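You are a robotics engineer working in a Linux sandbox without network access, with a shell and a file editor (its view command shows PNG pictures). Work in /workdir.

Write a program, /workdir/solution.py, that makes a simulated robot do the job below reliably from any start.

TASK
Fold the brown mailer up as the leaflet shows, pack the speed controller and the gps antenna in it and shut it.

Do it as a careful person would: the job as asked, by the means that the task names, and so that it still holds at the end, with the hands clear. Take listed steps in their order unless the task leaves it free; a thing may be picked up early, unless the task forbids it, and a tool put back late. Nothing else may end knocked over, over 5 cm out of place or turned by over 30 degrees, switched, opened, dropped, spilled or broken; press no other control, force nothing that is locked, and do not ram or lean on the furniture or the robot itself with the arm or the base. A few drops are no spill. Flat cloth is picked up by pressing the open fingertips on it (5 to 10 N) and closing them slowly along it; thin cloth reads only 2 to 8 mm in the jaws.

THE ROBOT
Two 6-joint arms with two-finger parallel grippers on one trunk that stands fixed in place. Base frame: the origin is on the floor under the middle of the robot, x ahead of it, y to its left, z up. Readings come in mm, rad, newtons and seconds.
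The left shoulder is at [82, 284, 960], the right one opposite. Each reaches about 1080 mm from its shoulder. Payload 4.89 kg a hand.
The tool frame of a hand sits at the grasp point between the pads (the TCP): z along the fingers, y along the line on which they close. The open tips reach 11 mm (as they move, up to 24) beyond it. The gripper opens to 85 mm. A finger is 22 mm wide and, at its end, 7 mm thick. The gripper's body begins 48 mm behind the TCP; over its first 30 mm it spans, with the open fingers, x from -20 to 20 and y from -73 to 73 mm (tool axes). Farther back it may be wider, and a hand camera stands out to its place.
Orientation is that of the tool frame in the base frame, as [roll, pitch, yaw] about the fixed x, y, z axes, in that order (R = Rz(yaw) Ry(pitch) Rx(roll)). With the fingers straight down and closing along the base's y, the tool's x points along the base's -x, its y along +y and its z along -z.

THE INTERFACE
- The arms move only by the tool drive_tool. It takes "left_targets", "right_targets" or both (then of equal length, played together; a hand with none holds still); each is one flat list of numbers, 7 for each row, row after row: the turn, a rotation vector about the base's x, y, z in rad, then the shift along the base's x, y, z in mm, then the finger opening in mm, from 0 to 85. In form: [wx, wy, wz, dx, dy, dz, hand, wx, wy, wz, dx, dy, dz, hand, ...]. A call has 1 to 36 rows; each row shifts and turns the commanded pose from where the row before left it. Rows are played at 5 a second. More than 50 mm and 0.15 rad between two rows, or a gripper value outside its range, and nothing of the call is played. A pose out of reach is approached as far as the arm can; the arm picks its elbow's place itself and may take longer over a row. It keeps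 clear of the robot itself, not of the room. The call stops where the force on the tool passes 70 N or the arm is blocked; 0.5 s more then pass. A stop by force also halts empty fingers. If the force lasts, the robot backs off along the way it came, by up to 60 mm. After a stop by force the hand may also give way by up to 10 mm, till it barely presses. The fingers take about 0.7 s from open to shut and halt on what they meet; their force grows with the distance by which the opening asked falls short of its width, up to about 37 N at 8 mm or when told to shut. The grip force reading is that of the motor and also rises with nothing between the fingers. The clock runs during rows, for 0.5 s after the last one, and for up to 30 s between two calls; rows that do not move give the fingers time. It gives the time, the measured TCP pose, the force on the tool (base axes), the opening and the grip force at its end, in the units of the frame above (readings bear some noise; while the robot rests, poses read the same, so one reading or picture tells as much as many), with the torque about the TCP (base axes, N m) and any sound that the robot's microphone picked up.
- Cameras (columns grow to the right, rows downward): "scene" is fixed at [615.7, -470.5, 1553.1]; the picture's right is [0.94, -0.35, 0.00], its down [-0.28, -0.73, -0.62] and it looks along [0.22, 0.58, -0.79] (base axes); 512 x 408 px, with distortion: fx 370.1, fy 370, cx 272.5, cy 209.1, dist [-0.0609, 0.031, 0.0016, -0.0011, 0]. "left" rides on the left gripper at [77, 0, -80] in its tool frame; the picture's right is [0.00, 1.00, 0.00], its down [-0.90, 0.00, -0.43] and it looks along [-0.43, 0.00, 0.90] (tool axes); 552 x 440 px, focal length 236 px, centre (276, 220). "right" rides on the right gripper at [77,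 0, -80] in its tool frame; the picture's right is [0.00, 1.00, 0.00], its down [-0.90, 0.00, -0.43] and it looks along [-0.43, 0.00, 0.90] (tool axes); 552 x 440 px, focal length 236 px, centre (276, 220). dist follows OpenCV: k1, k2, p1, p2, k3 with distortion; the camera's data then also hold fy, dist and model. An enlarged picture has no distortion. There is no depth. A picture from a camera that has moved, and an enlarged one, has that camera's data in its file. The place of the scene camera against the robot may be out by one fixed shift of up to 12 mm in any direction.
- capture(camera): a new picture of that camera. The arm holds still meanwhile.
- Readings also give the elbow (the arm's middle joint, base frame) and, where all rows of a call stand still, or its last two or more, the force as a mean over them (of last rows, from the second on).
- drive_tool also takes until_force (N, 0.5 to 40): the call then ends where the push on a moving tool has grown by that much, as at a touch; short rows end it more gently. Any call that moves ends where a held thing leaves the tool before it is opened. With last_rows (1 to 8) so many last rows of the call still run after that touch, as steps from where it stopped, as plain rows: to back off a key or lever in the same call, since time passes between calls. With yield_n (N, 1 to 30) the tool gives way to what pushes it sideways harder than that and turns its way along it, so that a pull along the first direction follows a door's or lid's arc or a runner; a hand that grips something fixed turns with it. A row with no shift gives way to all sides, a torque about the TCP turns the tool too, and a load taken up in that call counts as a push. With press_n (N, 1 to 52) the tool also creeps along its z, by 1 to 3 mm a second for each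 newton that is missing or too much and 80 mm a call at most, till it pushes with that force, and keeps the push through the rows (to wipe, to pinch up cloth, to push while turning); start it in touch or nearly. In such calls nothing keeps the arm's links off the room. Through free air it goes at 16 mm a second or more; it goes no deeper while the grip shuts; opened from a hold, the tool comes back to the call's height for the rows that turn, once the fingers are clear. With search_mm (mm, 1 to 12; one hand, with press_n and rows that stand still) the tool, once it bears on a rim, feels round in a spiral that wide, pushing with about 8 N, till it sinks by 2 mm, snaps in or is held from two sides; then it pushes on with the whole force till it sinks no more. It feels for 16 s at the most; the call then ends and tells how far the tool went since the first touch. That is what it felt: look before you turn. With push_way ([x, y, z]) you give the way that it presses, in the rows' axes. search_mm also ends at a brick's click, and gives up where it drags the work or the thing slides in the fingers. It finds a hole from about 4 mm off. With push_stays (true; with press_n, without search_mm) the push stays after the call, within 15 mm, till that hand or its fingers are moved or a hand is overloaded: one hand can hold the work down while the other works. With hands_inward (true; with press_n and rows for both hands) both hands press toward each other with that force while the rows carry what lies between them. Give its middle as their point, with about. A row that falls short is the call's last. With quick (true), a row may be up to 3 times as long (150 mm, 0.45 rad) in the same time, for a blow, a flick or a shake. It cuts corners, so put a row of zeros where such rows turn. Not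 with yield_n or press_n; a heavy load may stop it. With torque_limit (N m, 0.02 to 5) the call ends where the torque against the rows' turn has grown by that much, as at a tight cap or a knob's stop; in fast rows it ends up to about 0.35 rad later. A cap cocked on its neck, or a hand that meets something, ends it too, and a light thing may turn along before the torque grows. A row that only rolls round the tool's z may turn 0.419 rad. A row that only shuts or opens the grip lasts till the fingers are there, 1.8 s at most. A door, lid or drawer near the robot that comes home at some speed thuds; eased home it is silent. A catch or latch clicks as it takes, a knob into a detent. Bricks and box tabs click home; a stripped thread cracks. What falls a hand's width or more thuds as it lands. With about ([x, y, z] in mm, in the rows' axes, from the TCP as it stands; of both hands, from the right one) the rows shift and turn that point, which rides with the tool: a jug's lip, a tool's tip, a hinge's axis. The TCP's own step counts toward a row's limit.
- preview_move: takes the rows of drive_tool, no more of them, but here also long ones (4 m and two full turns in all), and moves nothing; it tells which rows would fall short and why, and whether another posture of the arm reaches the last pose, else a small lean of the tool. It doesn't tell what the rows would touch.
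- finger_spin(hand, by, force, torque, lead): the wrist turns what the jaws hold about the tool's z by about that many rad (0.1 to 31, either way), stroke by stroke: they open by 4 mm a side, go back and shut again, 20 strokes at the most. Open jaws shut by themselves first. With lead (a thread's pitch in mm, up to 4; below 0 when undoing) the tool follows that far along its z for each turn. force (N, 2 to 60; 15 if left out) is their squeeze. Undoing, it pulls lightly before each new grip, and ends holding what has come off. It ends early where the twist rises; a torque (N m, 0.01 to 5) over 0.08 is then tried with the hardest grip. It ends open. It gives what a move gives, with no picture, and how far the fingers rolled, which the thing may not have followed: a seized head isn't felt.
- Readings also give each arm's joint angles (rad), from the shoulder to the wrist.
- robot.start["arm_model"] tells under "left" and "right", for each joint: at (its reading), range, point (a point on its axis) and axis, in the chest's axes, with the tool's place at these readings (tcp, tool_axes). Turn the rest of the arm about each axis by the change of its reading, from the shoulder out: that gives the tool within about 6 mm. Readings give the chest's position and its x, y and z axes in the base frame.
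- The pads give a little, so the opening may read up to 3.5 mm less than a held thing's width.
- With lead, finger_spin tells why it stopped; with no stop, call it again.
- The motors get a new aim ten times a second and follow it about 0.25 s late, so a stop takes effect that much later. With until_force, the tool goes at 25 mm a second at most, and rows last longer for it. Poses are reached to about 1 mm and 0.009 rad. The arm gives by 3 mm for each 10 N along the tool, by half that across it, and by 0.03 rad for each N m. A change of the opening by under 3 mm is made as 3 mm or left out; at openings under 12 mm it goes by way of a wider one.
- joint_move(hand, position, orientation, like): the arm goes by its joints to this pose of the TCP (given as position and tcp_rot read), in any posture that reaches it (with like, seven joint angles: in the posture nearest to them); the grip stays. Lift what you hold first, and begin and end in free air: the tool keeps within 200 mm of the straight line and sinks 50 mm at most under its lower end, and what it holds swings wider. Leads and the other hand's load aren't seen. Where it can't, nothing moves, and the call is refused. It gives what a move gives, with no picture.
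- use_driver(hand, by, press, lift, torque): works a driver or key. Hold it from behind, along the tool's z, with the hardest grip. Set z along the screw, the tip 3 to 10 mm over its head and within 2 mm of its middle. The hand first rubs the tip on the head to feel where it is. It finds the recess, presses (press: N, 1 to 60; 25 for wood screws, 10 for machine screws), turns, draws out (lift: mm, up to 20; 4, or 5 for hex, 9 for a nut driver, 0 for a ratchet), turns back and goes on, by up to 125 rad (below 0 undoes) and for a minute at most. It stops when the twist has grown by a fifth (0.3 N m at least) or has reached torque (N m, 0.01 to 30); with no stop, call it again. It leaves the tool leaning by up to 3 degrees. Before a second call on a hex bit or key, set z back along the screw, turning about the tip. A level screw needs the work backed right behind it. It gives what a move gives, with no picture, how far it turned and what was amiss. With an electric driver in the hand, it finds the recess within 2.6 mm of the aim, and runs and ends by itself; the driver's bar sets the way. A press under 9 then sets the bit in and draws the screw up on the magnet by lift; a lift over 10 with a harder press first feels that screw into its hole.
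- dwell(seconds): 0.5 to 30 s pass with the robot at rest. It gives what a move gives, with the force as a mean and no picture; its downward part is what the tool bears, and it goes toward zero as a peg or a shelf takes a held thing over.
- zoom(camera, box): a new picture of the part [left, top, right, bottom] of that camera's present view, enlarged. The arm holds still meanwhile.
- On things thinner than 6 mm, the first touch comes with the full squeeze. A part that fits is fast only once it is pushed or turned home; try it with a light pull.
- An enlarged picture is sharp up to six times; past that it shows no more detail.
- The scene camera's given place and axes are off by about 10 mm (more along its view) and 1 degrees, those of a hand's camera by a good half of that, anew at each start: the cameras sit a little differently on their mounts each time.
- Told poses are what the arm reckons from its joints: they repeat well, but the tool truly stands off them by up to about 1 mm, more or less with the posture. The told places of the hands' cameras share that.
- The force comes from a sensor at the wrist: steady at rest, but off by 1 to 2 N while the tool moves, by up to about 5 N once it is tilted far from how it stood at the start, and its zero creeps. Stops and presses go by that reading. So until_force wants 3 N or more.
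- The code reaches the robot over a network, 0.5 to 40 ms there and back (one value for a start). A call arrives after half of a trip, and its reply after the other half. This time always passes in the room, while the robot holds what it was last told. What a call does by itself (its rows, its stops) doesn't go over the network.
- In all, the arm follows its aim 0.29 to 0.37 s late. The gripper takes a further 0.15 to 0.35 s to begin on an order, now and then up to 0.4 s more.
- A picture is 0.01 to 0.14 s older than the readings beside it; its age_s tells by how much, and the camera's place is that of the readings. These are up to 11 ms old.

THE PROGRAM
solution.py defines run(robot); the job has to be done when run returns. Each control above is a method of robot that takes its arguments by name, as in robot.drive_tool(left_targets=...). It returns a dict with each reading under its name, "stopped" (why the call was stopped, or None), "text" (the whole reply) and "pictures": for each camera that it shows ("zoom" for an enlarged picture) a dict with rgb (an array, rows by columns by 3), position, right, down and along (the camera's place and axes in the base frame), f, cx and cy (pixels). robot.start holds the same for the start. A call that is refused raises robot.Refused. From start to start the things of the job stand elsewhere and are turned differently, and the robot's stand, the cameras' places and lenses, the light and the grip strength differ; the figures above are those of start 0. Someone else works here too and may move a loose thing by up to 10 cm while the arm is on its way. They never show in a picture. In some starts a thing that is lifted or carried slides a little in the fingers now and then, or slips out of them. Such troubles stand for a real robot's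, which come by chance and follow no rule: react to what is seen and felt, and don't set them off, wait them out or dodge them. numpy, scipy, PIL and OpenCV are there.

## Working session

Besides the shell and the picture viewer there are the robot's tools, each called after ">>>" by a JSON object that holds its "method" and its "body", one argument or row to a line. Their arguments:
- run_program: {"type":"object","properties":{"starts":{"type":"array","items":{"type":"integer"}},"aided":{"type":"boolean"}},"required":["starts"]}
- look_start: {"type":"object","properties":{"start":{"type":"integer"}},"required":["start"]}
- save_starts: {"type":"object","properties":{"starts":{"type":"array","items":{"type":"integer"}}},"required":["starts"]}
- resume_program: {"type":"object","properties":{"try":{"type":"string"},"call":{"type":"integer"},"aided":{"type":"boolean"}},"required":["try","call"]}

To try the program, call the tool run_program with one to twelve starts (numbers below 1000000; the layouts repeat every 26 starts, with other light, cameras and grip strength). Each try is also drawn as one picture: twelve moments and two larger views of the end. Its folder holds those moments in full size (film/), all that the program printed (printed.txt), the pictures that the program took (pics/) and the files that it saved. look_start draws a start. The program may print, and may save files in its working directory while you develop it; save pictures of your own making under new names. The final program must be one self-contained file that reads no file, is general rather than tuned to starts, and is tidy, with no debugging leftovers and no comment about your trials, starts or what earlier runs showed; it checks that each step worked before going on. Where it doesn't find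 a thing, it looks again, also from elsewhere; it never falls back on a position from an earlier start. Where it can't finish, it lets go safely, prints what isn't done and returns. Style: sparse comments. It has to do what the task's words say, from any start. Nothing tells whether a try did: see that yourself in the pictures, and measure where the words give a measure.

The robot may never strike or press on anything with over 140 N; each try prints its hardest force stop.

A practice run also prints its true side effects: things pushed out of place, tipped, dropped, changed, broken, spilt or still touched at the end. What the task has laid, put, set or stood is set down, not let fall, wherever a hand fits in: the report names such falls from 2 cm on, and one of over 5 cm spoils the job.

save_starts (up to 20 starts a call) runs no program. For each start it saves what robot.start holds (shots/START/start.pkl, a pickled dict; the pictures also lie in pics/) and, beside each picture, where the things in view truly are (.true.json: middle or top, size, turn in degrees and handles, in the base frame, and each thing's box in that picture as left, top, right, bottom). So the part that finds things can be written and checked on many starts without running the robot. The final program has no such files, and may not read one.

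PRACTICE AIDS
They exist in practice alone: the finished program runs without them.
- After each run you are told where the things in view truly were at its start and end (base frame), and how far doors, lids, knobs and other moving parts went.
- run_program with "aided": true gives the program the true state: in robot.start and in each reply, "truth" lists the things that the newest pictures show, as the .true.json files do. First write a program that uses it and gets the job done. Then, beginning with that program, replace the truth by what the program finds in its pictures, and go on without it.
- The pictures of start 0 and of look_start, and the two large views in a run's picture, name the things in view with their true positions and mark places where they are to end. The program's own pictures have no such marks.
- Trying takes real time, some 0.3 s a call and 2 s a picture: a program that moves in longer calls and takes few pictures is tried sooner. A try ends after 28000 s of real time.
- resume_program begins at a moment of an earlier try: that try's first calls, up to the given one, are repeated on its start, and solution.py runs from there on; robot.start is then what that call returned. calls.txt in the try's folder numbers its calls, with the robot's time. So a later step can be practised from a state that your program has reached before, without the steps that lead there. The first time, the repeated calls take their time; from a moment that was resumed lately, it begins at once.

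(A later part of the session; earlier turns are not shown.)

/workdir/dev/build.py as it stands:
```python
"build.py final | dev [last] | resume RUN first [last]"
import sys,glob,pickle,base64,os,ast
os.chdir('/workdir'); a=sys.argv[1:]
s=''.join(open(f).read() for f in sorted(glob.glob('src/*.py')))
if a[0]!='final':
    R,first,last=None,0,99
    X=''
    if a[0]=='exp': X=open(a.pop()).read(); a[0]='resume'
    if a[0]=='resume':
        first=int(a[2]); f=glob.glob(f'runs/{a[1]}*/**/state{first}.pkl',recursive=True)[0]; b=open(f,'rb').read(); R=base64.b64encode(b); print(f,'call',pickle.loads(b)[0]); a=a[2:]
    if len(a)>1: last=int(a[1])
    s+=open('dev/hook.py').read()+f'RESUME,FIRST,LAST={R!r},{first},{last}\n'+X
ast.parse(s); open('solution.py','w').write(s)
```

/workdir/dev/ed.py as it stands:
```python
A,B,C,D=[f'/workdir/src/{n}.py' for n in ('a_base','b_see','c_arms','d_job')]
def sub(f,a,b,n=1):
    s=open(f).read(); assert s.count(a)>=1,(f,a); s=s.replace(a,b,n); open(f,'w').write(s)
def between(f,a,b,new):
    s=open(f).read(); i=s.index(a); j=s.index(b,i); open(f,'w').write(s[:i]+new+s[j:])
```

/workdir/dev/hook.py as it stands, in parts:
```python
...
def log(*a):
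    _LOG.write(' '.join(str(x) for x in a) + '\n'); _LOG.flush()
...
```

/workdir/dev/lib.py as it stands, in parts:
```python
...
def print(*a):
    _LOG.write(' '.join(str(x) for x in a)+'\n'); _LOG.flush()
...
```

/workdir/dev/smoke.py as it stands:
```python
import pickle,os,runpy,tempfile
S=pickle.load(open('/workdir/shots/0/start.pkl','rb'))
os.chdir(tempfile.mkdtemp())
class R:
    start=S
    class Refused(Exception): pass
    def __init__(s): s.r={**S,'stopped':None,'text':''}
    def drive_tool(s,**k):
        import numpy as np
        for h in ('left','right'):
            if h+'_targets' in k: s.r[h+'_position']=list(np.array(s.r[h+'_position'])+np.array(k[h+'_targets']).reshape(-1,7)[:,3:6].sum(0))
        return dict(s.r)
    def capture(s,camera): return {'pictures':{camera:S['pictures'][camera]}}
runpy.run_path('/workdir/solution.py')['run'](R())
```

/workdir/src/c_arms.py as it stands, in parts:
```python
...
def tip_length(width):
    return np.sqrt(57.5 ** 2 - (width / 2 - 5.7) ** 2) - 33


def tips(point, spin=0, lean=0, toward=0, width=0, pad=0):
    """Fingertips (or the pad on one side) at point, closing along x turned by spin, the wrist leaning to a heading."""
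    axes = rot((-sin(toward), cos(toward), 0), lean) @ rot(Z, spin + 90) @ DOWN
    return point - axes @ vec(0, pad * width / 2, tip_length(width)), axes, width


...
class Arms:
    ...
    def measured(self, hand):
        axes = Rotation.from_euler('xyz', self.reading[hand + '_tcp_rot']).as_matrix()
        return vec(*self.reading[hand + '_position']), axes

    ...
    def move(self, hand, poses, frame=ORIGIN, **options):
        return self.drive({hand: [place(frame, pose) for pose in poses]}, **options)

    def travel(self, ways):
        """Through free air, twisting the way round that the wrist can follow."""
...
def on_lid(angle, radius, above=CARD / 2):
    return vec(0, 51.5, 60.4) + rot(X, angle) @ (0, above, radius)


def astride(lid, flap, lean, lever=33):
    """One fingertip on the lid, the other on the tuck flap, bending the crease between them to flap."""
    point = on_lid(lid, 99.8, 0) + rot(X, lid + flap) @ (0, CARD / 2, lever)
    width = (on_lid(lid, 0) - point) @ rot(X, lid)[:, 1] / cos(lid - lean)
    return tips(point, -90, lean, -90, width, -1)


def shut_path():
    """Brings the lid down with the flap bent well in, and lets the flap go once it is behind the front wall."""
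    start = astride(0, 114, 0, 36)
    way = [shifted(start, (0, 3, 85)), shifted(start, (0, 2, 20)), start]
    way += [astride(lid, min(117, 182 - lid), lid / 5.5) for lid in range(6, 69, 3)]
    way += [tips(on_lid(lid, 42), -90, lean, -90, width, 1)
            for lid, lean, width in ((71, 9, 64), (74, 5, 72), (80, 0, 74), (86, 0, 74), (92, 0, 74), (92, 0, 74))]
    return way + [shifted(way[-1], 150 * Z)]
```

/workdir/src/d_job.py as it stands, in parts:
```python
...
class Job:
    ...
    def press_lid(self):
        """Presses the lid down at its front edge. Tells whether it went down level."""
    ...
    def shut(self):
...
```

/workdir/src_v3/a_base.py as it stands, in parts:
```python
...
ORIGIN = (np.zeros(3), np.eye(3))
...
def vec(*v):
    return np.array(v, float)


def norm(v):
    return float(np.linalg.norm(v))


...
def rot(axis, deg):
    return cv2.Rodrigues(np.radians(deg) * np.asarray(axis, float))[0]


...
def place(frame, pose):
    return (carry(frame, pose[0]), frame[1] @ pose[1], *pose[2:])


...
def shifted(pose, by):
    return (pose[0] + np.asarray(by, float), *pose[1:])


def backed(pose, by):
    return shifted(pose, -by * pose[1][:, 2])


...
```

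View /workdir/runs/049_start12/film.png

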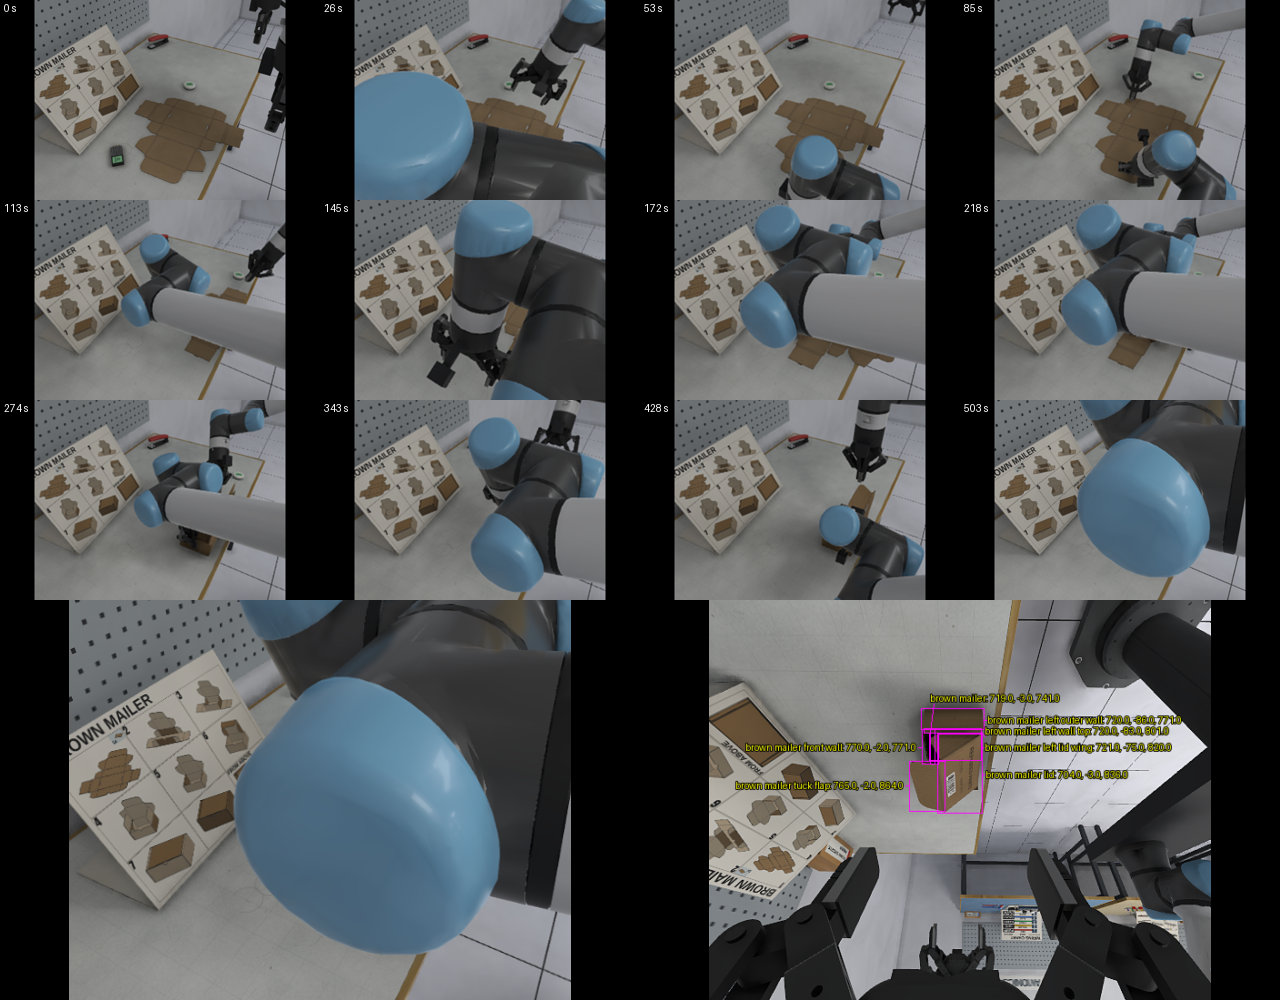

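```bash
cd /workdir && cat dev/ed.py && python3 - <<'E'
exec(open('dev/ed.py').read())
s=open(C).read()
i=s.index('def shut_path')
s=s[:i]+'''def shut_path():
    """Brings the lid down with the flap bent well in, and lets the flap go once it is behind the front wall."""
    start = astride(0, 114, 0, 36)
    way = [shifted(start, (0, 3, 85)), shifted(start, (0, 2, 20)), start]
    way += [astride(lid, min(117, 182 - lid), lid / 5.5) for lid in range(6, 70, 3)]
    way += [tips(on_lid(lid, radius), -90, 12, -90, way[-1][2], 1)
            for lid, radius in ((71, 52), (73, 58), (75, 64), (77, 70), (81, 74), (86, 74), (92, 74), (92, 74))]
    return way + [backed(way[-1], 150)]
'''
open(C,'w').write(s)
E
cat > dev/x4.py <<'E'
def experiment(job):
    arms=job.arms; move=arms.move
    def slow(hand,poses,frame=ORIGIN,**k):
        if len(poses)<20: return move(hand,poses,frame,**k)
        cuts=[0,2,18,21,23,24,25,26,27,28,30,32,99]
        for a,b in zip(cuts,cuts[1:]):
            move(hand,poses[a:b],frame); L,T=SPY.T['lid']['now'],SPY.T['tuck flap']['now']
            log('        L %.1f T %.1f tip'%(L,T),(on_lid(L,99.8,0)+rot(X,L+T)@(0,0,50.5))[1:])
    arms.move=slow
    job.shut(); log('lid',SPY.T['lid']['now'])
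E
python3 - <<'E'
import glob,numpy as np
exec(''.join(open(f).read() for f in sorted(glob.glob('/workdir/src/*.py'))))
np.set_printoptions(precision=1,suppress=True)
for i,p in enumerate(shut_path()):
    A=p[0]+p[1]@vec(0,p[2]/2,tip_length(p[2])); B=p[0]+p[1]@vec(0,-p[2]/2,tip_length(p[2]))
    print(i,round(p[2],1),'A',A[1:],'r %.0f'%norm(A-vec(0,51.5,60.4)),'B',B[1:])
E
python3 dev/build.py exp 048_start12 7 dev/x4.py
```

```text
A,B,C,D=[f'/workdir/src/{n}.py' for n in ('a_base','b_see','c_arms','d_job')]
def sub(f,a,b,n=1):
    s=open(f).read(); assert s.count(a)>=1,(f,a); s=s.replace(a,b,n); open(f,'w').write(s)
def between(f,a,b,new):
    s=open(f).read(); i=s.index(a); j=s.index(b,i); open(f,'w').write(s[:i]+new+s[j:])
0 35.0 A [ 56.  231.9] r 172 B [ 21.  231.9]
1 35.0 A [ 55.  166.9] r 107 B [ 20.  166.9]
2 35.0 A [ 53.  146.9] r 87 B [ 18.  146.9]
3 31.7 A [ 44.3 143.5] r 83 B [ 12.6 142.9]
4 31.8 A [ 40.1 141.7] r 82 B [  8.3 140.8]
5 32.1 A [ 36.2 139.6] r 81 B [  4.2 138.4]
6 32.3 A [ 32.4 137.4] r 79 B [  0.1 135.8]
7 32.7 A [ 28.9 134.9] r 78 B [ -3.7 133. ]
8 33.1 A [ 25.5 132.3] r 76 B [ -7.5 130.1]
9 33.5 A [ 22.4 129.4] r 75 B [-11.  126.9]
10 34.1 A [ 19.5 126.4] r 73 B [-14.4 123.5]
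11 34.7 A [ 16.9 123.3] r 72 B [-17.6 120. ]
12 35.4 A [ 14.6 120. ] r 70 B [-20.7 116.3]
13 36.3 A [ 12.6 116.6] r 68 B [-23.5 112.4]
14 37.2 A [ 10.8 113. ] r 67 B [-26.1 108.4]
15 38.3 A [  9.4 109.4] r 65 B [-28.5 104.3]
16 39.5 A [  8.4 105.7] r 63 B [-30.7 100. ]
17 40.8 A [  7.7 101.9] r 60 B [-32.7  95.7]
18 42.3 A [ 7.4 98.1] r 58 B [-34.4  91.2]
19 44.0 A [ 7.5 94.2] r 55 B [-35.9  86.7]
20 46.0 A [ 8.1 90.4] r 53 B [-37.1  82.1]
21 48.2 A [ 9.2 86.6] r 50 B [-38.2  77.4]
22 50.8 A [10.9 82.8] r 46 B [-38.9  72.7]
23 54.1 A [12.9 79.2] r 43 B [-40.  68.]
24 58.7 A [15.3 75.9] r 39 B [-42.   63.1]
25 58.7 A [ 2.8 78.7] r 52 B [-54.6  66.5]
26 58.7 A [-3.5 78.8] r 58 B [-61.   66.6]
27 58.7 A [-9.9 78.4] r 64 B [-67.4  66.2]
28 58.7 A [-16.4  77.6] r 70 B [-73.8  65.4]
29 58.7 A [-21.4  73.5] r 74 B [-78.8  61.2]
30 58.7 A [-22.2  67.1] r 74 B [-79.7  54.8]
31 58.7 A [-22.5  59.3] r 74 B [-80.   47.1]
32 58.7 A [-22.5  59.3] r 74 B [-80.   47.1]
33 58.7 A [-53.7 206. ] r 180 B [-111.2  193.8]
runs/048_start12/state7.pkl call 215
```

```bash
cd /workdir && python3 - <<'E'
exec(open('dev/ed.py').read())
sub(C,"((71, 52), (73, 58), (75, 64), (77, 70), (81, 74), (86, 74), (92, 74), (92, 74))","((71.5, 46), (74, 54), (76, 62), (78, 70), (82, 74), (87, 74), (92, 74), (92, 74))")
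E
python3 dev/build.py exp 048_start12 7 dev/x4.py
```

```text
runs/048_start12/state7.pkl call 215
```

>>> {"method": "resume_program", "body": {
  "try": "048_start12",
  "call": 215,
  "aided": true
}}

```text
start 12: the program ran to its end; ended at 501 s after 20 calls; force stops 0; side effects: none; picture: runs/050_start12/film.png
truly, at the start (base frame, mm): brown mailer middle [800.0, -31.0, 741.0], turned 4.0 degrees; speed controller middle [934.0, 227.0, 748.0], turned 133.0 degrees; brown mailer inside top [799.0, -27.0, 743.0], turned 4.0 degrees; gps antenna middle [888.0, -234.0, 748.0], turned -145.0 degrees; brown mailer left front ear middle [703.0, -118.0, 741.0], turned to -0.0 degrees (shut 90.0, open 0.0); brown mailer front wall middle [806.0, -111.0, 741.0], turned to 0.0 degrees (shut 90.0, open 0.0); brown mailer left lid wing middle [694.0, 122.0, 741.0], turned to 0.0 degrees (shut 90.0, open 0.0); brown mailer left inner wall middle [622.0, -44.0, 741.0], turned to -0.0 degrees (shut 90.0, open 0.0); brown mailer left wall top middle [654.0, -42.0, 741.0], turned to -0.0 degrees (shut 90.0, open 0.0); brown mailer left outer wall middle [687.0, -39.0, 741.0], turned to -0.0 degrees (shut 90.0, open 0.0); brown mailer left back ear middle [691.0, 41.0, 741.0], turned to 0.0 degrees (shut 90.0, open 0.0); brown mailer tuck flap middle [782.0, 205.0, 741.0], turned to -0.0 degrees (shut 90.0, open 0.0); brown mailer lid middle [787.0, 129.0, 741.0], turned to -0.0 degrees (shut 90.0, open 0.0); brown mailer right front ear middle [908.0, -102.0, 741.0], turned to -0.0 degrees (shut 90.0, open 0.0); brown mailer back wall middle [793.0, 50.0, 741.0], turned to -0.0 degrees (shut 90.0, open 0.0)
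truly, at the end (base frame, mm): brown mailer middle [735.0, -10.0, 741.0], turned 99.0 degrees; speed controller middle [729.0, 26.0, 751.0], turned 10.0 degrees; brown mailer inside top [731.0, -11.0, 743.0], turned 99.0 degrees; gps antenna middle [746.0, -45.0, 751.0], turned 28.0 degrees; brown mailer right wall top middle [722.0, 69.0, 801.0], turned to 83.8 degrees (shut 90.0, open 0.0); brown mailer right outer wall middle [722.0, 72.0, 771.0], turned to 89.6 degrees (shut 90.0, open 0.0); brown mailer right lid wing middle [723.0, 61.0, 779.0], turned to 88.9 degrees (shut 90.0, open 0.0); brown mailer right inner wall middle [723.0, 65.0, 773.0], turned to 95.4 degrees (shut 90.0, open 0.0); brown mailer lid middle [735.0, -10.0, 800.0], turned to 89.1 degrees (shut 90.0, open 0.0); brown mailer tuck flap middle [784.0, -2.0, 774.0], turned to 90.5 degrees (shut 90.0, open 0.0); brown mailer front wall middle [787.0, -2.0, 771.0], turned to 89.3 degrees (shut 90.0, open 0.0); brown mailer left wall top middle [749.0, -89.0, 801.0], turned to 82.5 degrees (shut 90.0, open 0.0); brown mailer left lid wing middle [747.0, -82.0, 779.0], turned to 88.9 degrees (shut 90.0, open 0.0); brown mailer left front ear middle [777.0, -85.0, 770.0], turned to 89.4 degrees (shut 90.0, open 0.0); brown mailer left inner wall middle [748.0, -86.0, 773.0], turned to 96.7 degrees (shut 90.0, open 0.0); brown mailer left outer wall middle [749.0, -93.0, 771.0], turned to 89.6 degrees (shut 90.0, open 0.0)
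truly, parts that move: brown mailer left front ear turns from 90 (shut) to 0 (open) degrees: -0 at the start, -0 to 89.4 on the way, 89.4 at the end; brown mailer front wall turns from 90 (shut) to 0 (open) degrees: 0 at the start, 0 to 89.8 on the way, 89.3 at the end; brown mailer left lid wing turns from 90 (shut) to 0 (open) degrees: 0 at the start, 0 to 88.9 on the way, 88.9 at the end; brown mailer left inner wall turns from 90 (shut) to 0 (open) degrees: -0 at the start, -0 to 96.7 on the way, 96.7 at the end; brown mailer left wall top turns from 90 (shut) to 0 (open) degrees: -0 at the start, -0 to 82.5 on the way, 82.5 at the end; brown mailer left outer wall turns from 90 (shut) to 0 (open) degrees: -0 at the start, -0 to 89.6 on the way, 89.6 at the end; brown mailer left back ear turns from 90 (shut) to 0 (open) degrees: 0 at the start, 0 to 0 on the way, 0 at the end; brown mailer tuck flap turns from 90 (shut) to 0 (open) degrees: -0 at the start, -0 to 110.9 on the way, 90.5 at the end
Stopped: the right hand fell short. Not done: exp
The right hand may not be clear: the right hand fell short.
```

```bash
cd /workdir && cut -c1-260 runs/050_start12/log.txt
```

```text
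== step 99 exp after call 0 edge 630.9672382576799
[1] 473s shut:1116<experiment:1246  lF=[-2 -1  1] w=0.0 M(718 -1 741 y91 t0) rfe=89 row=90 rwt=83 riw=96 lfe=89 low=90 lwt=82 liw=97 lw=86 rw=89 TF=54 spe[718, 36, 751] gps[724, -38, 751]
[2] 475s shut:1117<experiment:1246  lF=[-2 -1  0] w=0.0  FW=90 BW=89
[3] 477s shut:1118<experiment:1246  lF=[-3 -1 11] w=0.0 
[4] 478s shut:1119<experiment:1246  rF=[0 0 0] w=34.9 
[5] 480s shut:1120<experiment:1246  rF=[1 0 4] w=34.9  LID=5 TF=108
        L 4.6 T 107.5 tip [ -3.3 140.9]
[6] 484s shut:1120<experiment:1246  rF=[3 1 6] w=43.5  BW=91 lw=88 LID=47 TF=111
        L 47.1 T 110.6 tip [-40.8  81.6]
[7] 485s shut:1120<experiment:1246  rF=[4 0 7] w=49.6  LID=55
        L 54.7 T 110.9 tip [-42.5  69.2]
[8] 487s shut:1120<experiment:1246  rF=[3 0 5] w=55.0 M(718 -2 741 y91 t0) LID=62
        L 61.7 T 109.9 tip [-43.7  57.8]
[9] 488s shut:1120<experiment:1246  rF=[4 0 7] w=60.5  LID=63 TF=108
        L 63.4 T 107.5 tip [-45.7  55.2]
[10] 490s shut:1120<experiment:1246  rF=[0 0 1] w=58.9 M(719 -2 741 y91 t0) LID=67 TF=105 !! stopped in row 1 (right hand): the held thing left the tool; the commanded pose is now the measured one
        L 66.7 T 104.7 tip [-47.7  49.9]
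[11] 491s shut:1120<experiment:1246  rF=[-3  0  2] w=59.2 M(723 -4 741 y94 t0) spe[721, 33, 751] gps[731, -40, 751]
        L 67.3 T 104.6 tip [-47.7  48.9]
[12] 492s shut:1120<experiment:1246  rF=[-2 -1  2] w=59.2 M(729 -5 741 y97 t0) LID=69 spe[725, 32, 751] gps[739, -41, 751]
        L 69.0 T 104.0 tip [-47.8  46. ]
[13] 492s shut:1120<experiment:1246  rF=[-3  0  2] w=59.2 M(733 -6 741 y99 t0) LID=71 TF=103 spe[727, 30, 751] gps[744, -41, 751]
        L 71.3 T 103.1 tip [-48.   42.1]
[14] 494s shut:1120<experiment:1246  rF=[0 0 3] w=59.2 M(734 -7 741 y100 t0) LID=83 TF=96
        L 83.4 T 95.6 tip [-48.5  21.4]
[15] 495s shut:1120<experiment:1246  rF=[1 0 3] w=59.2 M(735 -8 741 y100 t0) LID=89 TF=91 gps[746, -43, 751]
        L 89.0 T 90.6 tip [-48.6  11.6]
[16] 496s shut:1120<experiment:1246  rF=[0 0 0] w=58.9 M(735 -10 741 y100 t0) spe[729, 27, 751] !! right hand out of reach, approached as far as the arm can: row 4 (row 4: joint 3 at its end (1 is at the shoulder); short by 28.0 mm and 0.0 rad)
FAILED the right hand fell short
[17] 497s let_go:1134  lF=[-2 -1  1] w=14.1 M(735 -10 741 y99 t0)
[18] 499s let_go:1135  lF=[-2 -3  0] w=14.1 
[19] 500s let_go:1134  rF=[0 0 0] w=73.0 
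[20] 501s let_go:1135  rF=[0 0 0] w=73.0  !! right hand out of reach, approached as far as the arm can: row 1 (row 1: joint 3 at its end (1 is at the shoulder); short by 33.0 mm and 0.0 rad)
END 20 501.1
```

```bash
cd /workdir && python3 - <<'E'
exec(open('dev/ed.py').read())
s=open(C).read()
i=s.index('def shut_path')
s=s[:i]+'''def shut_path():
    """Brings the lid down with the flap bent well in, and lets the flap go once it is behind the front wall."""
    start = astride(0, 114, 0, 36)
    way = [shifted(start, (0, 3, 85)), shifted(start, (0, 2, 20)), start]
    way += [astride(lid, min(119, 184 - lid), lid / 5.5) for lid in range(6, 70, 3)]
    way += [tips(on_lid(lid, 45), -90, lean, -90, width, 1) for lid, lean, width in (
        (73, 11, 58), (76, 9, 58), (80, 6, 66), (85, 3, 72), (90, 0, 72), (96, 0, 72), (96, 0, 72))]
    return way + [shifted(way[-1], 120 * Z)]
'''
open(C,'w').write(s)
E
python3 - <<'E'
import glob,numpy as np
exec(''.join(open(f).read() for f in sorted(glob.glob('/workdir/src/*.py'))))
np.set_printoptions(precision=1,suppress=True)
for i,p in enumerate(shut_path()):
    A=p[0]+p[1]@vec(0,p[2]/2,tip_length(p[2])); B=p[0]+p[1]@vec(0,-p[2]/2,tip_length(p[2]))
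    if i>19: print(i,round(p[2],1),'A',A[1:],'r %.0f'%norm(A-vec(0,51.5,60.4)),'B',B[1:])
E
cat dev/mock.py; python3 dev/mock.py q 2>&1 | tail -40; python3 dev/build.py exp 048_start12 7 dev/x4.py
```

```text
20 45.3 A [ 8.5 90.1] r 52 B [-36.   81.9]
21 47.5 A [ 9.6 86.3] r 49 B [-37.   77.3]
22 50.0 A [11.2 82.6] r 46 B [-37.8  72.7]
23 53.3 A [13.3 79.1] r 43 B [-38.9  68. ]
24 58.0 A [15.7 75.7] r 39 B [-40.9  63.1]
25 58 A [ 8.9 75. ] r 45 B [-48.   63.9]
26 58 A [ 8.2 72.7] r 45 B [-49.1  63.7]
27 66 A [ 7.4 69.7] r 45 B [-58.2  62.8]
28 72 A [ 6.8 65.8] r 45 B [-65.1  62. ]
29 72 A [ 6.5 61.9] r 45 B [-65.5  61.9]
30 72 A [ 6.6 57.2] r 45 B [-65.4  57.2]
31 72 A [ 6.6 57.2] r 45 B [-65.4  57.2]
32 72 A [  6.6 177.2] r 125 B [-65.4 177.2]
import sys,os,glob,json,pickle,inspect
os.chdir('/workdir'); sys.path.insert(0,'dev')
import geo
exec(''.join(open(f).read() for f in sorted(glob.glob('src/*.py'))))
np.set_printoptions(precision=0,suppress=True,linewidth=160)
LIM=np.degrees([[-2.967,2.967],[-1.658,1.954],[.035,2.862],[-1.152,4.764],[-2.967,2.967],[-3.054,3.054]])
def truth(n):
    T=json.load(open(glob.glob(f'shots/{n}/pics/*scene.true.json')[0])); T=T if isinstance(T,list) else T.get('things',T)
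    return {t['name']:np.r_[t['centre'][:2],t.get('yaw',0)] for t in T if t.get('centre')}
EDGE={0:680,4:680,11:680,16:680,12:628,19:628,20:628,21:628,22:610,23:560}
def where():
    st=[f.function for f in inspect.stack()[2:9]]; ln=[f.lineno for f in inspect.stack()[2:9]]
    o=[(f,l) for f,l in zip(st,ln) if hasattr(Job,f) and f not in ('look','rest','bring')]
    return (f'{o[0][0]}:{o[0][1]}' if o else '?'),'travel' in st
G={}
for k,c in CORNERS.items():
    P=c[:len(c)//2,:2].astype(np.float32); g=np.stack(np.meshgrid(np.arange(-210,211,8.),np.arange(-112,262,8.)),-1).reshape(-1,2)
    g=g[[cv2.pointPolygonTest(P,(float(a),float(b)),False)>=0 for a,b in g]]; G[k]=np.vstack([np.c_[g,np.full(len(g),1.5)],RIMS[k][::2]])
ISS={}
class Mock:
    class Refused(Exception): pass
    def __init__(s,n,full):
        s.n=n; s.full=full; s.start=pickle.load(open(f'shots/{n}/start.pkl','rb')); s.E=EDGE.get(n,580); T=truth(n); s.t=0; s.calls=0; s.pics=0
        s.m=Mailer(*T['brown mailer']); s.items={k:flat(*T[k]) for k in ITEMS}; s.carry={}
        s.P={h:(vec(*s.start[h+'_position']),Rotation.from_euler('xyz',s.start[h+'_tcp_rot']).as_matrix(),85) for h in HANDS}
        s.q={h:np.degrees(geo.ik(h,*s.P[h][:2])[0]) for h in HANDS}; s.w={h:85 for h in HANDS}
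    def issue(s,kind,val):
        k=(s.at,kind); ISS.setdefault(k,{}); ISS[k][s.n]=min(ISS[k].get(s.n,1e9),val)
    def capture(s,camera): s.pics+=1; return {'pictures':{camera:None}}
    def drive_tool(s,**k):
        s.at,free=where(); s.calls+=1
        R={h:np.reshape(k[h+'_targets'],(-1,7)) for h in HANDS if h+'_targets' in k}; N=len(next(iter(R.values()))); assert 0<N<=36; s.t+=N*.2+.5
        for i in range(N):
            for h,r in R.items():
                r=r[i]; assert norm(r[:3])<=.15 and norm(r[3:6])<=50 and 0<=r[6]<=85,(s.at,r)
                s.P[h]=(s.P[h][0]+r[3:6],rot(r[:3],np.degrees(1))@s.P[h][1],r[6]); s.w[h]=r[6]
                res=geo.ik(h,*s.P[h][:2])
                if res is None: s.issue(h+' OUT',0); continue
                j=np.degrees(res[0]); j[5]=s.q[h][5]+wrap(j[5]-s.q[h][5]); j[3]=s.q[h][3]+wrap(j[3]-s.q[h][3]); s.q[h]=j
                mg=np.minimum(j-LIM[:,0],LIM[:,1]-j); mg[2]-=12
                if mg.min()<4: s.issue(f'{h} joint{mg.argmin()}',mg.min())
                p=res[1]; pts=np.vstack([np.linspace(p[2],p[3],20),np.linspace(p[3],p[4]+(p[4]-p[3])*.35,8),np.linspace(p[4],p[5],6)])
                dx=s.E-pts[:,0]; dz=pts[:,2]-740; d=np.where((dx>0)&(dz>0),np.hypot(dx,dz),np.maximum(dx,dz)).min()-45
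                if d<12: s.issue(h+' arm-table',d)
                if s.full:
                    for nm,Q in geo.hand_pts(s.P[h]).items():
                        dx=s.E-Q[:,0]; dz=Q[:,2]-740; d=np.where((dx>0)&(dz>0),np.hypot(dx,dz),np.maximum(dx,dz)).min()
                        if d<3: s.issue(h+' hand-table',d)
                        d=(Q[:,0]-s.E-330-(Q[:,2]-740)*.25).max()
                        if d>0 and 'pad' not in nm and Q[:,2].min()<1050 and abs(Q[:,1].mean())<300: s.issue(h+' leaflet',-d)
                    if free and job.mailer:
                        C=np.vstack([carry(job.mailer.panel[k_],g) for k_,g in G.items()]); d=min(v.min() for v in geo.sdf_parts(C,s.P[h]).values())
                        if d<15 and 'drag' not in s.at: s.issue(h+' travel-mailer',d)
            if s.full and norm(s.P['left'][0]-s.P['right'][0])<420:
                d=geo.hand_gap(s.P['left'],s.P['right'])[0]
                if d<15: s.issue('hand-hand',d)
            A=[geo.ik(h,*s.P[h][:2]) for h in HANDS]
            if all(A):
                L=[np.vstack([np.linspace(a[1][i_],a[1][i_+1],6) for i_ in (2,3,4)]+[np.linspace(a[1][5],s.P[h][0]-100*s.P[h][1][:,2],5)]) for a,h in zip(A,HANDS)]
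                d=np.linalg.norm(L[0][:,None]-L[1],axis=2).min()-100
                if d<10: s.issue('arm-arm',d)
        o={'stopped':None,'text':'click'}
        for h in HANDS:
            w=s.w[h]; held=s.carry.get(h)
            for nm,f in s.items.items():
                if not held and norm(f[0]-s.P[h][0])<40 and w<ITEMS[nm][1]-2: held=s.carry[h]=(nm,relative(s.P[h][:2],f))
            if held:
                s.items[held[0]]=place(s.P[h][:2],held[1])
                if w>ITEMS[held[0]][1]: del s.carry[h]
                else: w=ITEMS[held[0]][1]-1
            if w==0: w=9.6 if 'change' in s.at else 6 if 'tuck' in s.at else 3
            o.update({h+'_position':s.P[h][0],h+'_tcp_rot':Rotation.from_matrix(s.P[h][1]).as_euler('xyz'),h+'_width':w,h+'_joint angles':np.radians(np.insert(s.q[h],2,0))})
        return o
class View:
    def __init__(s,p,hand,m): s.hand=hand; s.origin=np.zeros(3)
def refine(v,m,loose=(),mounts=()): return (m.folded({k:m.folds.get(k,0) for k in loose}) if m.folds else R.m),.9
search_blank=lambda v:R.m
climb=scan=lambda v,m,*a:m
find_edge=lambda v:R.E
find_items=lambda v,level=0:dict(R.items)
_drag=Job.drag
def drag(s,goal):
    _drag(s,goal); rest=wrap(goal.yaw-s.mailer.yaw); turn=np.clip(1.25*rest,-60,60)
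    t=goal.middle if abs(turn)<60 else vec(s.edge+115,-60,TABLE); R.m=s.mailer.moved(*((t-s.mailer.middle)*.97)[:2],turn*.75)
Job.drag=drag
def go(n,full):
    global R,job
    R=Mock(n,full); job=Job(R)
    for name,step in job.steps():
        try: step()
        except Failed as e: print(n,'FAILED',name,e); break
    return R
if __name__=='__main__':
    full=sys.argv[1]=='f'
    for n in ([int(a) for a in sys.argv[2:]] or range(26)): r=go(n,full)
    print('time',round(r.t),'calls',r.calls,'pics',r.pics)
    for (at,kind),v in ISS.items(): print(at,kind,'n=',len(v),'min',round(min(v.values())),'@',min(v,key=v.get))
0 FAILED shut the lid the lid does not stay shut
1 FAILED shut the lid the lid does not stay shut
2 FAILED shut the lid the lid does not stay shut
3 FAILED shut the lid the lid does not stay shut
4 FAILED shut the lid the lid does not stay shut
5 FAILED shut the lid the lid does not stay shut
6 FAILED shut the lid the lid does not stay shut
7 FAILED shut the lid the lid does not stay shut
8 FAILED shut the lid the lid does not stay shut
9 FAILED shut the lid the lid does not stay shut
10 FAILED shut the lid the lid does not stay shut
11 FAILED shut the lid the lid does not stay shut
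12 FAILED shut the lid the lid does not stay shut
13 FAILED shut the lid the lid does not stay shut
14 FAILED shut the lid the lid does not stay shut
15 FAILED shut the lid the lid does not stay shut
16 FAILED shut the lid the lid does not stay shut
17 FAILED shut the lid the lid does not stay shut
18 FAILED shut the lid the lid does not stay shut
19 FAILED shut the lid the lid does not stay shut
20 FAILED shut the lid the lid does not stay shut
21 FAILED shut the lid the lid does not stay shut
22 FAILED shut the lid the lid does not stay shut
23 FAILED shut the lid the lid does not stay shut
24 FAILED shut the lid the lid does not stay shut
25 FAILED shut the lid the lid does not stay shut
time 344 calls 157 pics 39
runs/048_start12/state7.pkl call 215
```

>>> {"method": "resume_program", "body": {
  "try": "048_start12",
  "call": 215,
  "aided": true
}}

```text
start 12: the program ran to its end; ended at 506 s after 22 calls; force stops 0; side effects: none; picture: runs/051_start12/film.png
truly, at the start (base frame, mm): brown mailer middle [800.0, -31.0, 741.0], turned 4.0 degrees; speed controller middle [934.0, 227.0, 748.0], turned 133.0 degrees; brown mailer inside top [799.0, -27.0, 743.0], turned 4.0 degrees; gps antenna middle [888.0, -234.0, 748.0], turned -145.0 degrees; brown mailer left front ear middle [703.0, -118.0, 741.0], turned to -0.0 degrees (shut 90.0, open 0.0); brown mailer front wall middle [806.0, -111.0, 741.0], turned to 0.0 degrees (shut 90.0, open 0.0); brown mailer left lid wing middle [694.0, 122.0, 741.0], turned to 0.0 degrees (shut 90.0, open 0.0); brown mailer left inner wall middle [622.0, -44.0, 741.0], turned to -0.0 degrees (shut 90.0, open 0.0); brown mailer left wall top middle [654.0, -42.0, 741.0], turned to -0.0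 degrees (shut 90.0, open 0.0); brown mailer left outer wall middle [687.0, -39.0, 741.0], turned to -0.0 degrees (shut 90.0, open 0.0); brown mailer left back ear middle [691.0, 41.0, 741.0], turned to 0.0 degrees (shut 90.0, open 0.0); brown mailer tuck flap middle [782.0, 205.0, 741.0], turned to -0.0 degrees (shut 90.0, open 0.0); brown mailer lid middle [787.0, 129.0, 741.0], turned to -0.0 degrees (shut 90.0, open 0.0); brown mailer right front ear middle [908.0, -102.0, 741.0], turned to -0.0 degrees (shut 90.0, open 0.0); brown mailer back wall middle [793.0, 50.0, 741.0], turned to -0.0 degrees (shut 90.0, open 0.0)
truly, at the end (base frame, mm): brown mailer middle [720.0, -3.0, 741.0], turned 92.0 degrees; brown mailer lid middle [720.0, -3.0, 798.0], turned to 91.4 degrees (shut 90.0, open 0.0); brown mailer left wall top middle [722.0, -83.0, 801.0], turned to 82.5 degrees (shut 90.0, open 0.0); brown mailer right wall top middle [718.0, 78.0, 801.0], turned to 83.4 degrees (shut 90.0, open 0.0); brown mailer front wall middle [772.0, -1.0, 771.0], turned to 89.2 degrees (shut 90.0, open 0.0); brown mailer tuck flap middle [769.0, -1.0, 770.0], turned to 88.2 degrees (shut 90.0, open 0.0); brown mailer left lid wing middle [721.0, -75.0, 777.0], turned to 89.0 degrees (shut 90.0, open 0.0); brown mailer right lid wing middle [717.0, 70.0, 777.0], turned to 89.0 degrees (shut 90.0, open 0.0); brown mailer left inner wall middle [722.0, -79.0, 773.0], turned to 96.7 degrees (shut 90.0, open 0.0); brown mailer right inner wall middle [718.0, 74.0, 773.0], turned to 95.9 degrees (shut 90.0, open 0.0); brown mailer back wall middle [669.0, -4.0, 771.0], turned to 91.2 degrees (shut 90.0, open 0.0); brown mailer left outer wall middle [722.0, -86.0, 771.0], turned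 to 89.6 degrees (shut 90.0, open 0.0); brown mailer right outer wall middle [718.0, 81.0, 771.0], turned to 89.6 degrees (shut 90.0, open 0.0); leaflet middle [1153.0, 83.0, 873.0], turned -86.0 degrees
truly, parts that move: brown mailer left front ear turns from 90 (shut) to 0 (open) degrees: -0 at the start, -0 to 89.4 on the way, 89.4 at the end; brown mailer front wall turns from 90 (shut) to 0 (open) degrees: 0 at the start, 0 to 89.8 on the way, 89.2 at the end; brown mailer left lid wing turns from 90 (shut) to 0 (open) degrees: 0 at the start, 0 to 89 on the way, 89 at the end; brown mailer left inner wall turns from 90 (shut) to 0 (open) degrees: -0 at the start, -0 to 96.7 on the way, 96.7 at the end; brown mailer left wall top turns from 90 (shut) to 0 (open) degrees: -0 at the start, -0 to 82.5 on the way, 82.5 at the end; brown mailer left outer wall turns from 90 (shut) to 0 (open) degrees: -0 at the start, -0 to 89.6 on the way, 89.6 at the end; brown mailer left back ear turns from 90 (shut) to 0 (open) degrees: 0 at the start, 0 to 0 on the way, 0 at the end; brown mailer tuck flap turns from 90 (shut) to 0 (open) degrees: -0 at the start, -0 to 113.8 on the way, 88.2 at the end
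The mailer is packed and shut.
```

```bash
cd /workdir && cut -c1-260 runs/051_start12/log.txt
```

```text
== step 99 exp after call 0 edge 630.9672382576799
[1] 473s shut:1116<experiment:1246  lF=[-2 -1  1] w=0.0 M(718 -1 741 y91 t0) rfe=89 row=90 rwt=83 riw=96 lfe=89 low=90 lwt=82 liw=97 lw=86 rw=89 TF=54 spe[718, 36, 751] gps[724, -38, 751]
[2] 475s shut:1117<experiment:1246  lF=[-2 -1  0] w=0.0  FW=90 BW=89
[3] 477s shut:1118<experiment:1246  lF=[-3 -1 11] w=0.0 
[4] 478s shut:1119<experiment:1246  rF=[0 0 0] w=34.9 
[5] 480s shut:1120<experiment:1246  rF=[1 0 4] w=34.9  LID=5 TF=108
        L 4.6 T 107.5 tip [ -3.3 140.9]
[6] 485s shut:1120<experiment:1246  rF=[1 1 3] w=42.9  BW=91 lw=88 LID=48 TF=114
        L 47.6 T 113.8 tip [-38.3  79.8]
[7] 486s shut:1120<experiment:1246  rF=[3 1 6] w=48.6 M(718 -2 741 y91 t0) LID=55
        L 55.0 T 112.9 tip [-40.8  68.3]
[8] 488s shut:1120<experiment:1246  rF=[4 0 7] w=55.0  LID=60 TF=111
        L 60.5 T 111.3 tip [-42.6  59.6]
[9] 489s shut:1120<experiment:1246  rF=[3 0 4] w=57.9 M(718 -2 741 y90 t0) LID=65
        L 65.3 T 110.5 tip [-42.9  51.7]
[10] 490s shut:1120<experiment:1246  rF=[-4 -1  4] w=59.2 M(720 -2 741 y91 t0) LID=67 TF=106
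        L 67.0 T 106.1 tip [-46.4  49.3]
[11] 491s shut:1120<experiment:1246  rF=[-3  0  4] w=58.9  LID=70 TF=104
        L 70.1 T 103.8 tip [-47.7  44.2]
[12] 493s shut:1120<experiment:1246  rF=[-3  0  4] w=67.2  LID=74 TF=102 gps[726, -39, 751]
        L 74.1 T 102.0 tip [-47.9  37.4]
[13] 494s shut:1120<experiment:1246  rF=[-1  0  4] w=73.0  LID=80 TF=98
        L 80.3 T 98.2 tip [-48.2  26.7]
[14] 495s shut:1120<experiment:1246  rF=[ 0 -1  5] w=73.0  LID=91 TF=88
        L 91.4 T 88.2 tip [-48.6   7.5]
[15] 497s shut:1120<experiment:1246  rF=[0 0 0] w=72.0 
        L 91.4 T 88.2 tip [-48.6   7.5]
        L 91.4 T 88.2 tip [-48.6   7.5]
[16] 498s shut:1121<experiment:1246  lF=[-2 -2  0] w=0.0 M(720 -3 741 y92 t0)
[17] 500s observe:693<shut:1123  lF=[-2 -2  0] w=85.1 rF=[ 0 -1  0] w=84.8 
   SEE[19] observe:695<shut:1123 2 720.4 -2.6 y91.3  a=0.77 {'lid': 89, 'tuck': 90, ('wing', 1): 90, ('wing', -1): 90} err [ 0.4  0.4 -0.7] 
[20] 502s press_lid:1107<shut:1124  rF=[0 0 0] w=0.0 
[21] 504s press_lid:1108<shut:1124  rF=[0 0 0] w=0.0 
[22] 506s press_lid:1110<shut:1124  rF=[0 0 0] w=0.0 
lid 91.4
END 22 505.8
```

```bash
cd /workdir && python3 - <<'E'
exec(open('dev/ed.py').read())
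between(D,'    def press_lid','    def shut(','''    def press_lid(self):
        """Presses the lid's front edge down. Tells whether it went down level."""
        arms, level = self.arms, place(self.mailer.frame, tips(on_lid(91, 87), -90))
        arms.travel({'right': [shifted(level, 90 * Z), shifted(level, 35 * Z)]})
        arms.move('right', [level], until_force=12)
        short = arms.measured('right')[0][2] - level[0][2]
        arms.move('right', [shifted(level, 120 * Z)])
        return short < 5

''')
E
python3 dev/mock.py q 2>&1 | tail -40; python3 dev/build.py final; python3 dev/smoke.py; python3 dev/build.py dev
```

```text
time 343 calls 157 pics 39
Stopped: the speed controller could not be picked up. Not done: fold the front wall, fold the back wall, fold the first side, fold the second side, pack the items, fold the flaps of the lid, shut the lid
```

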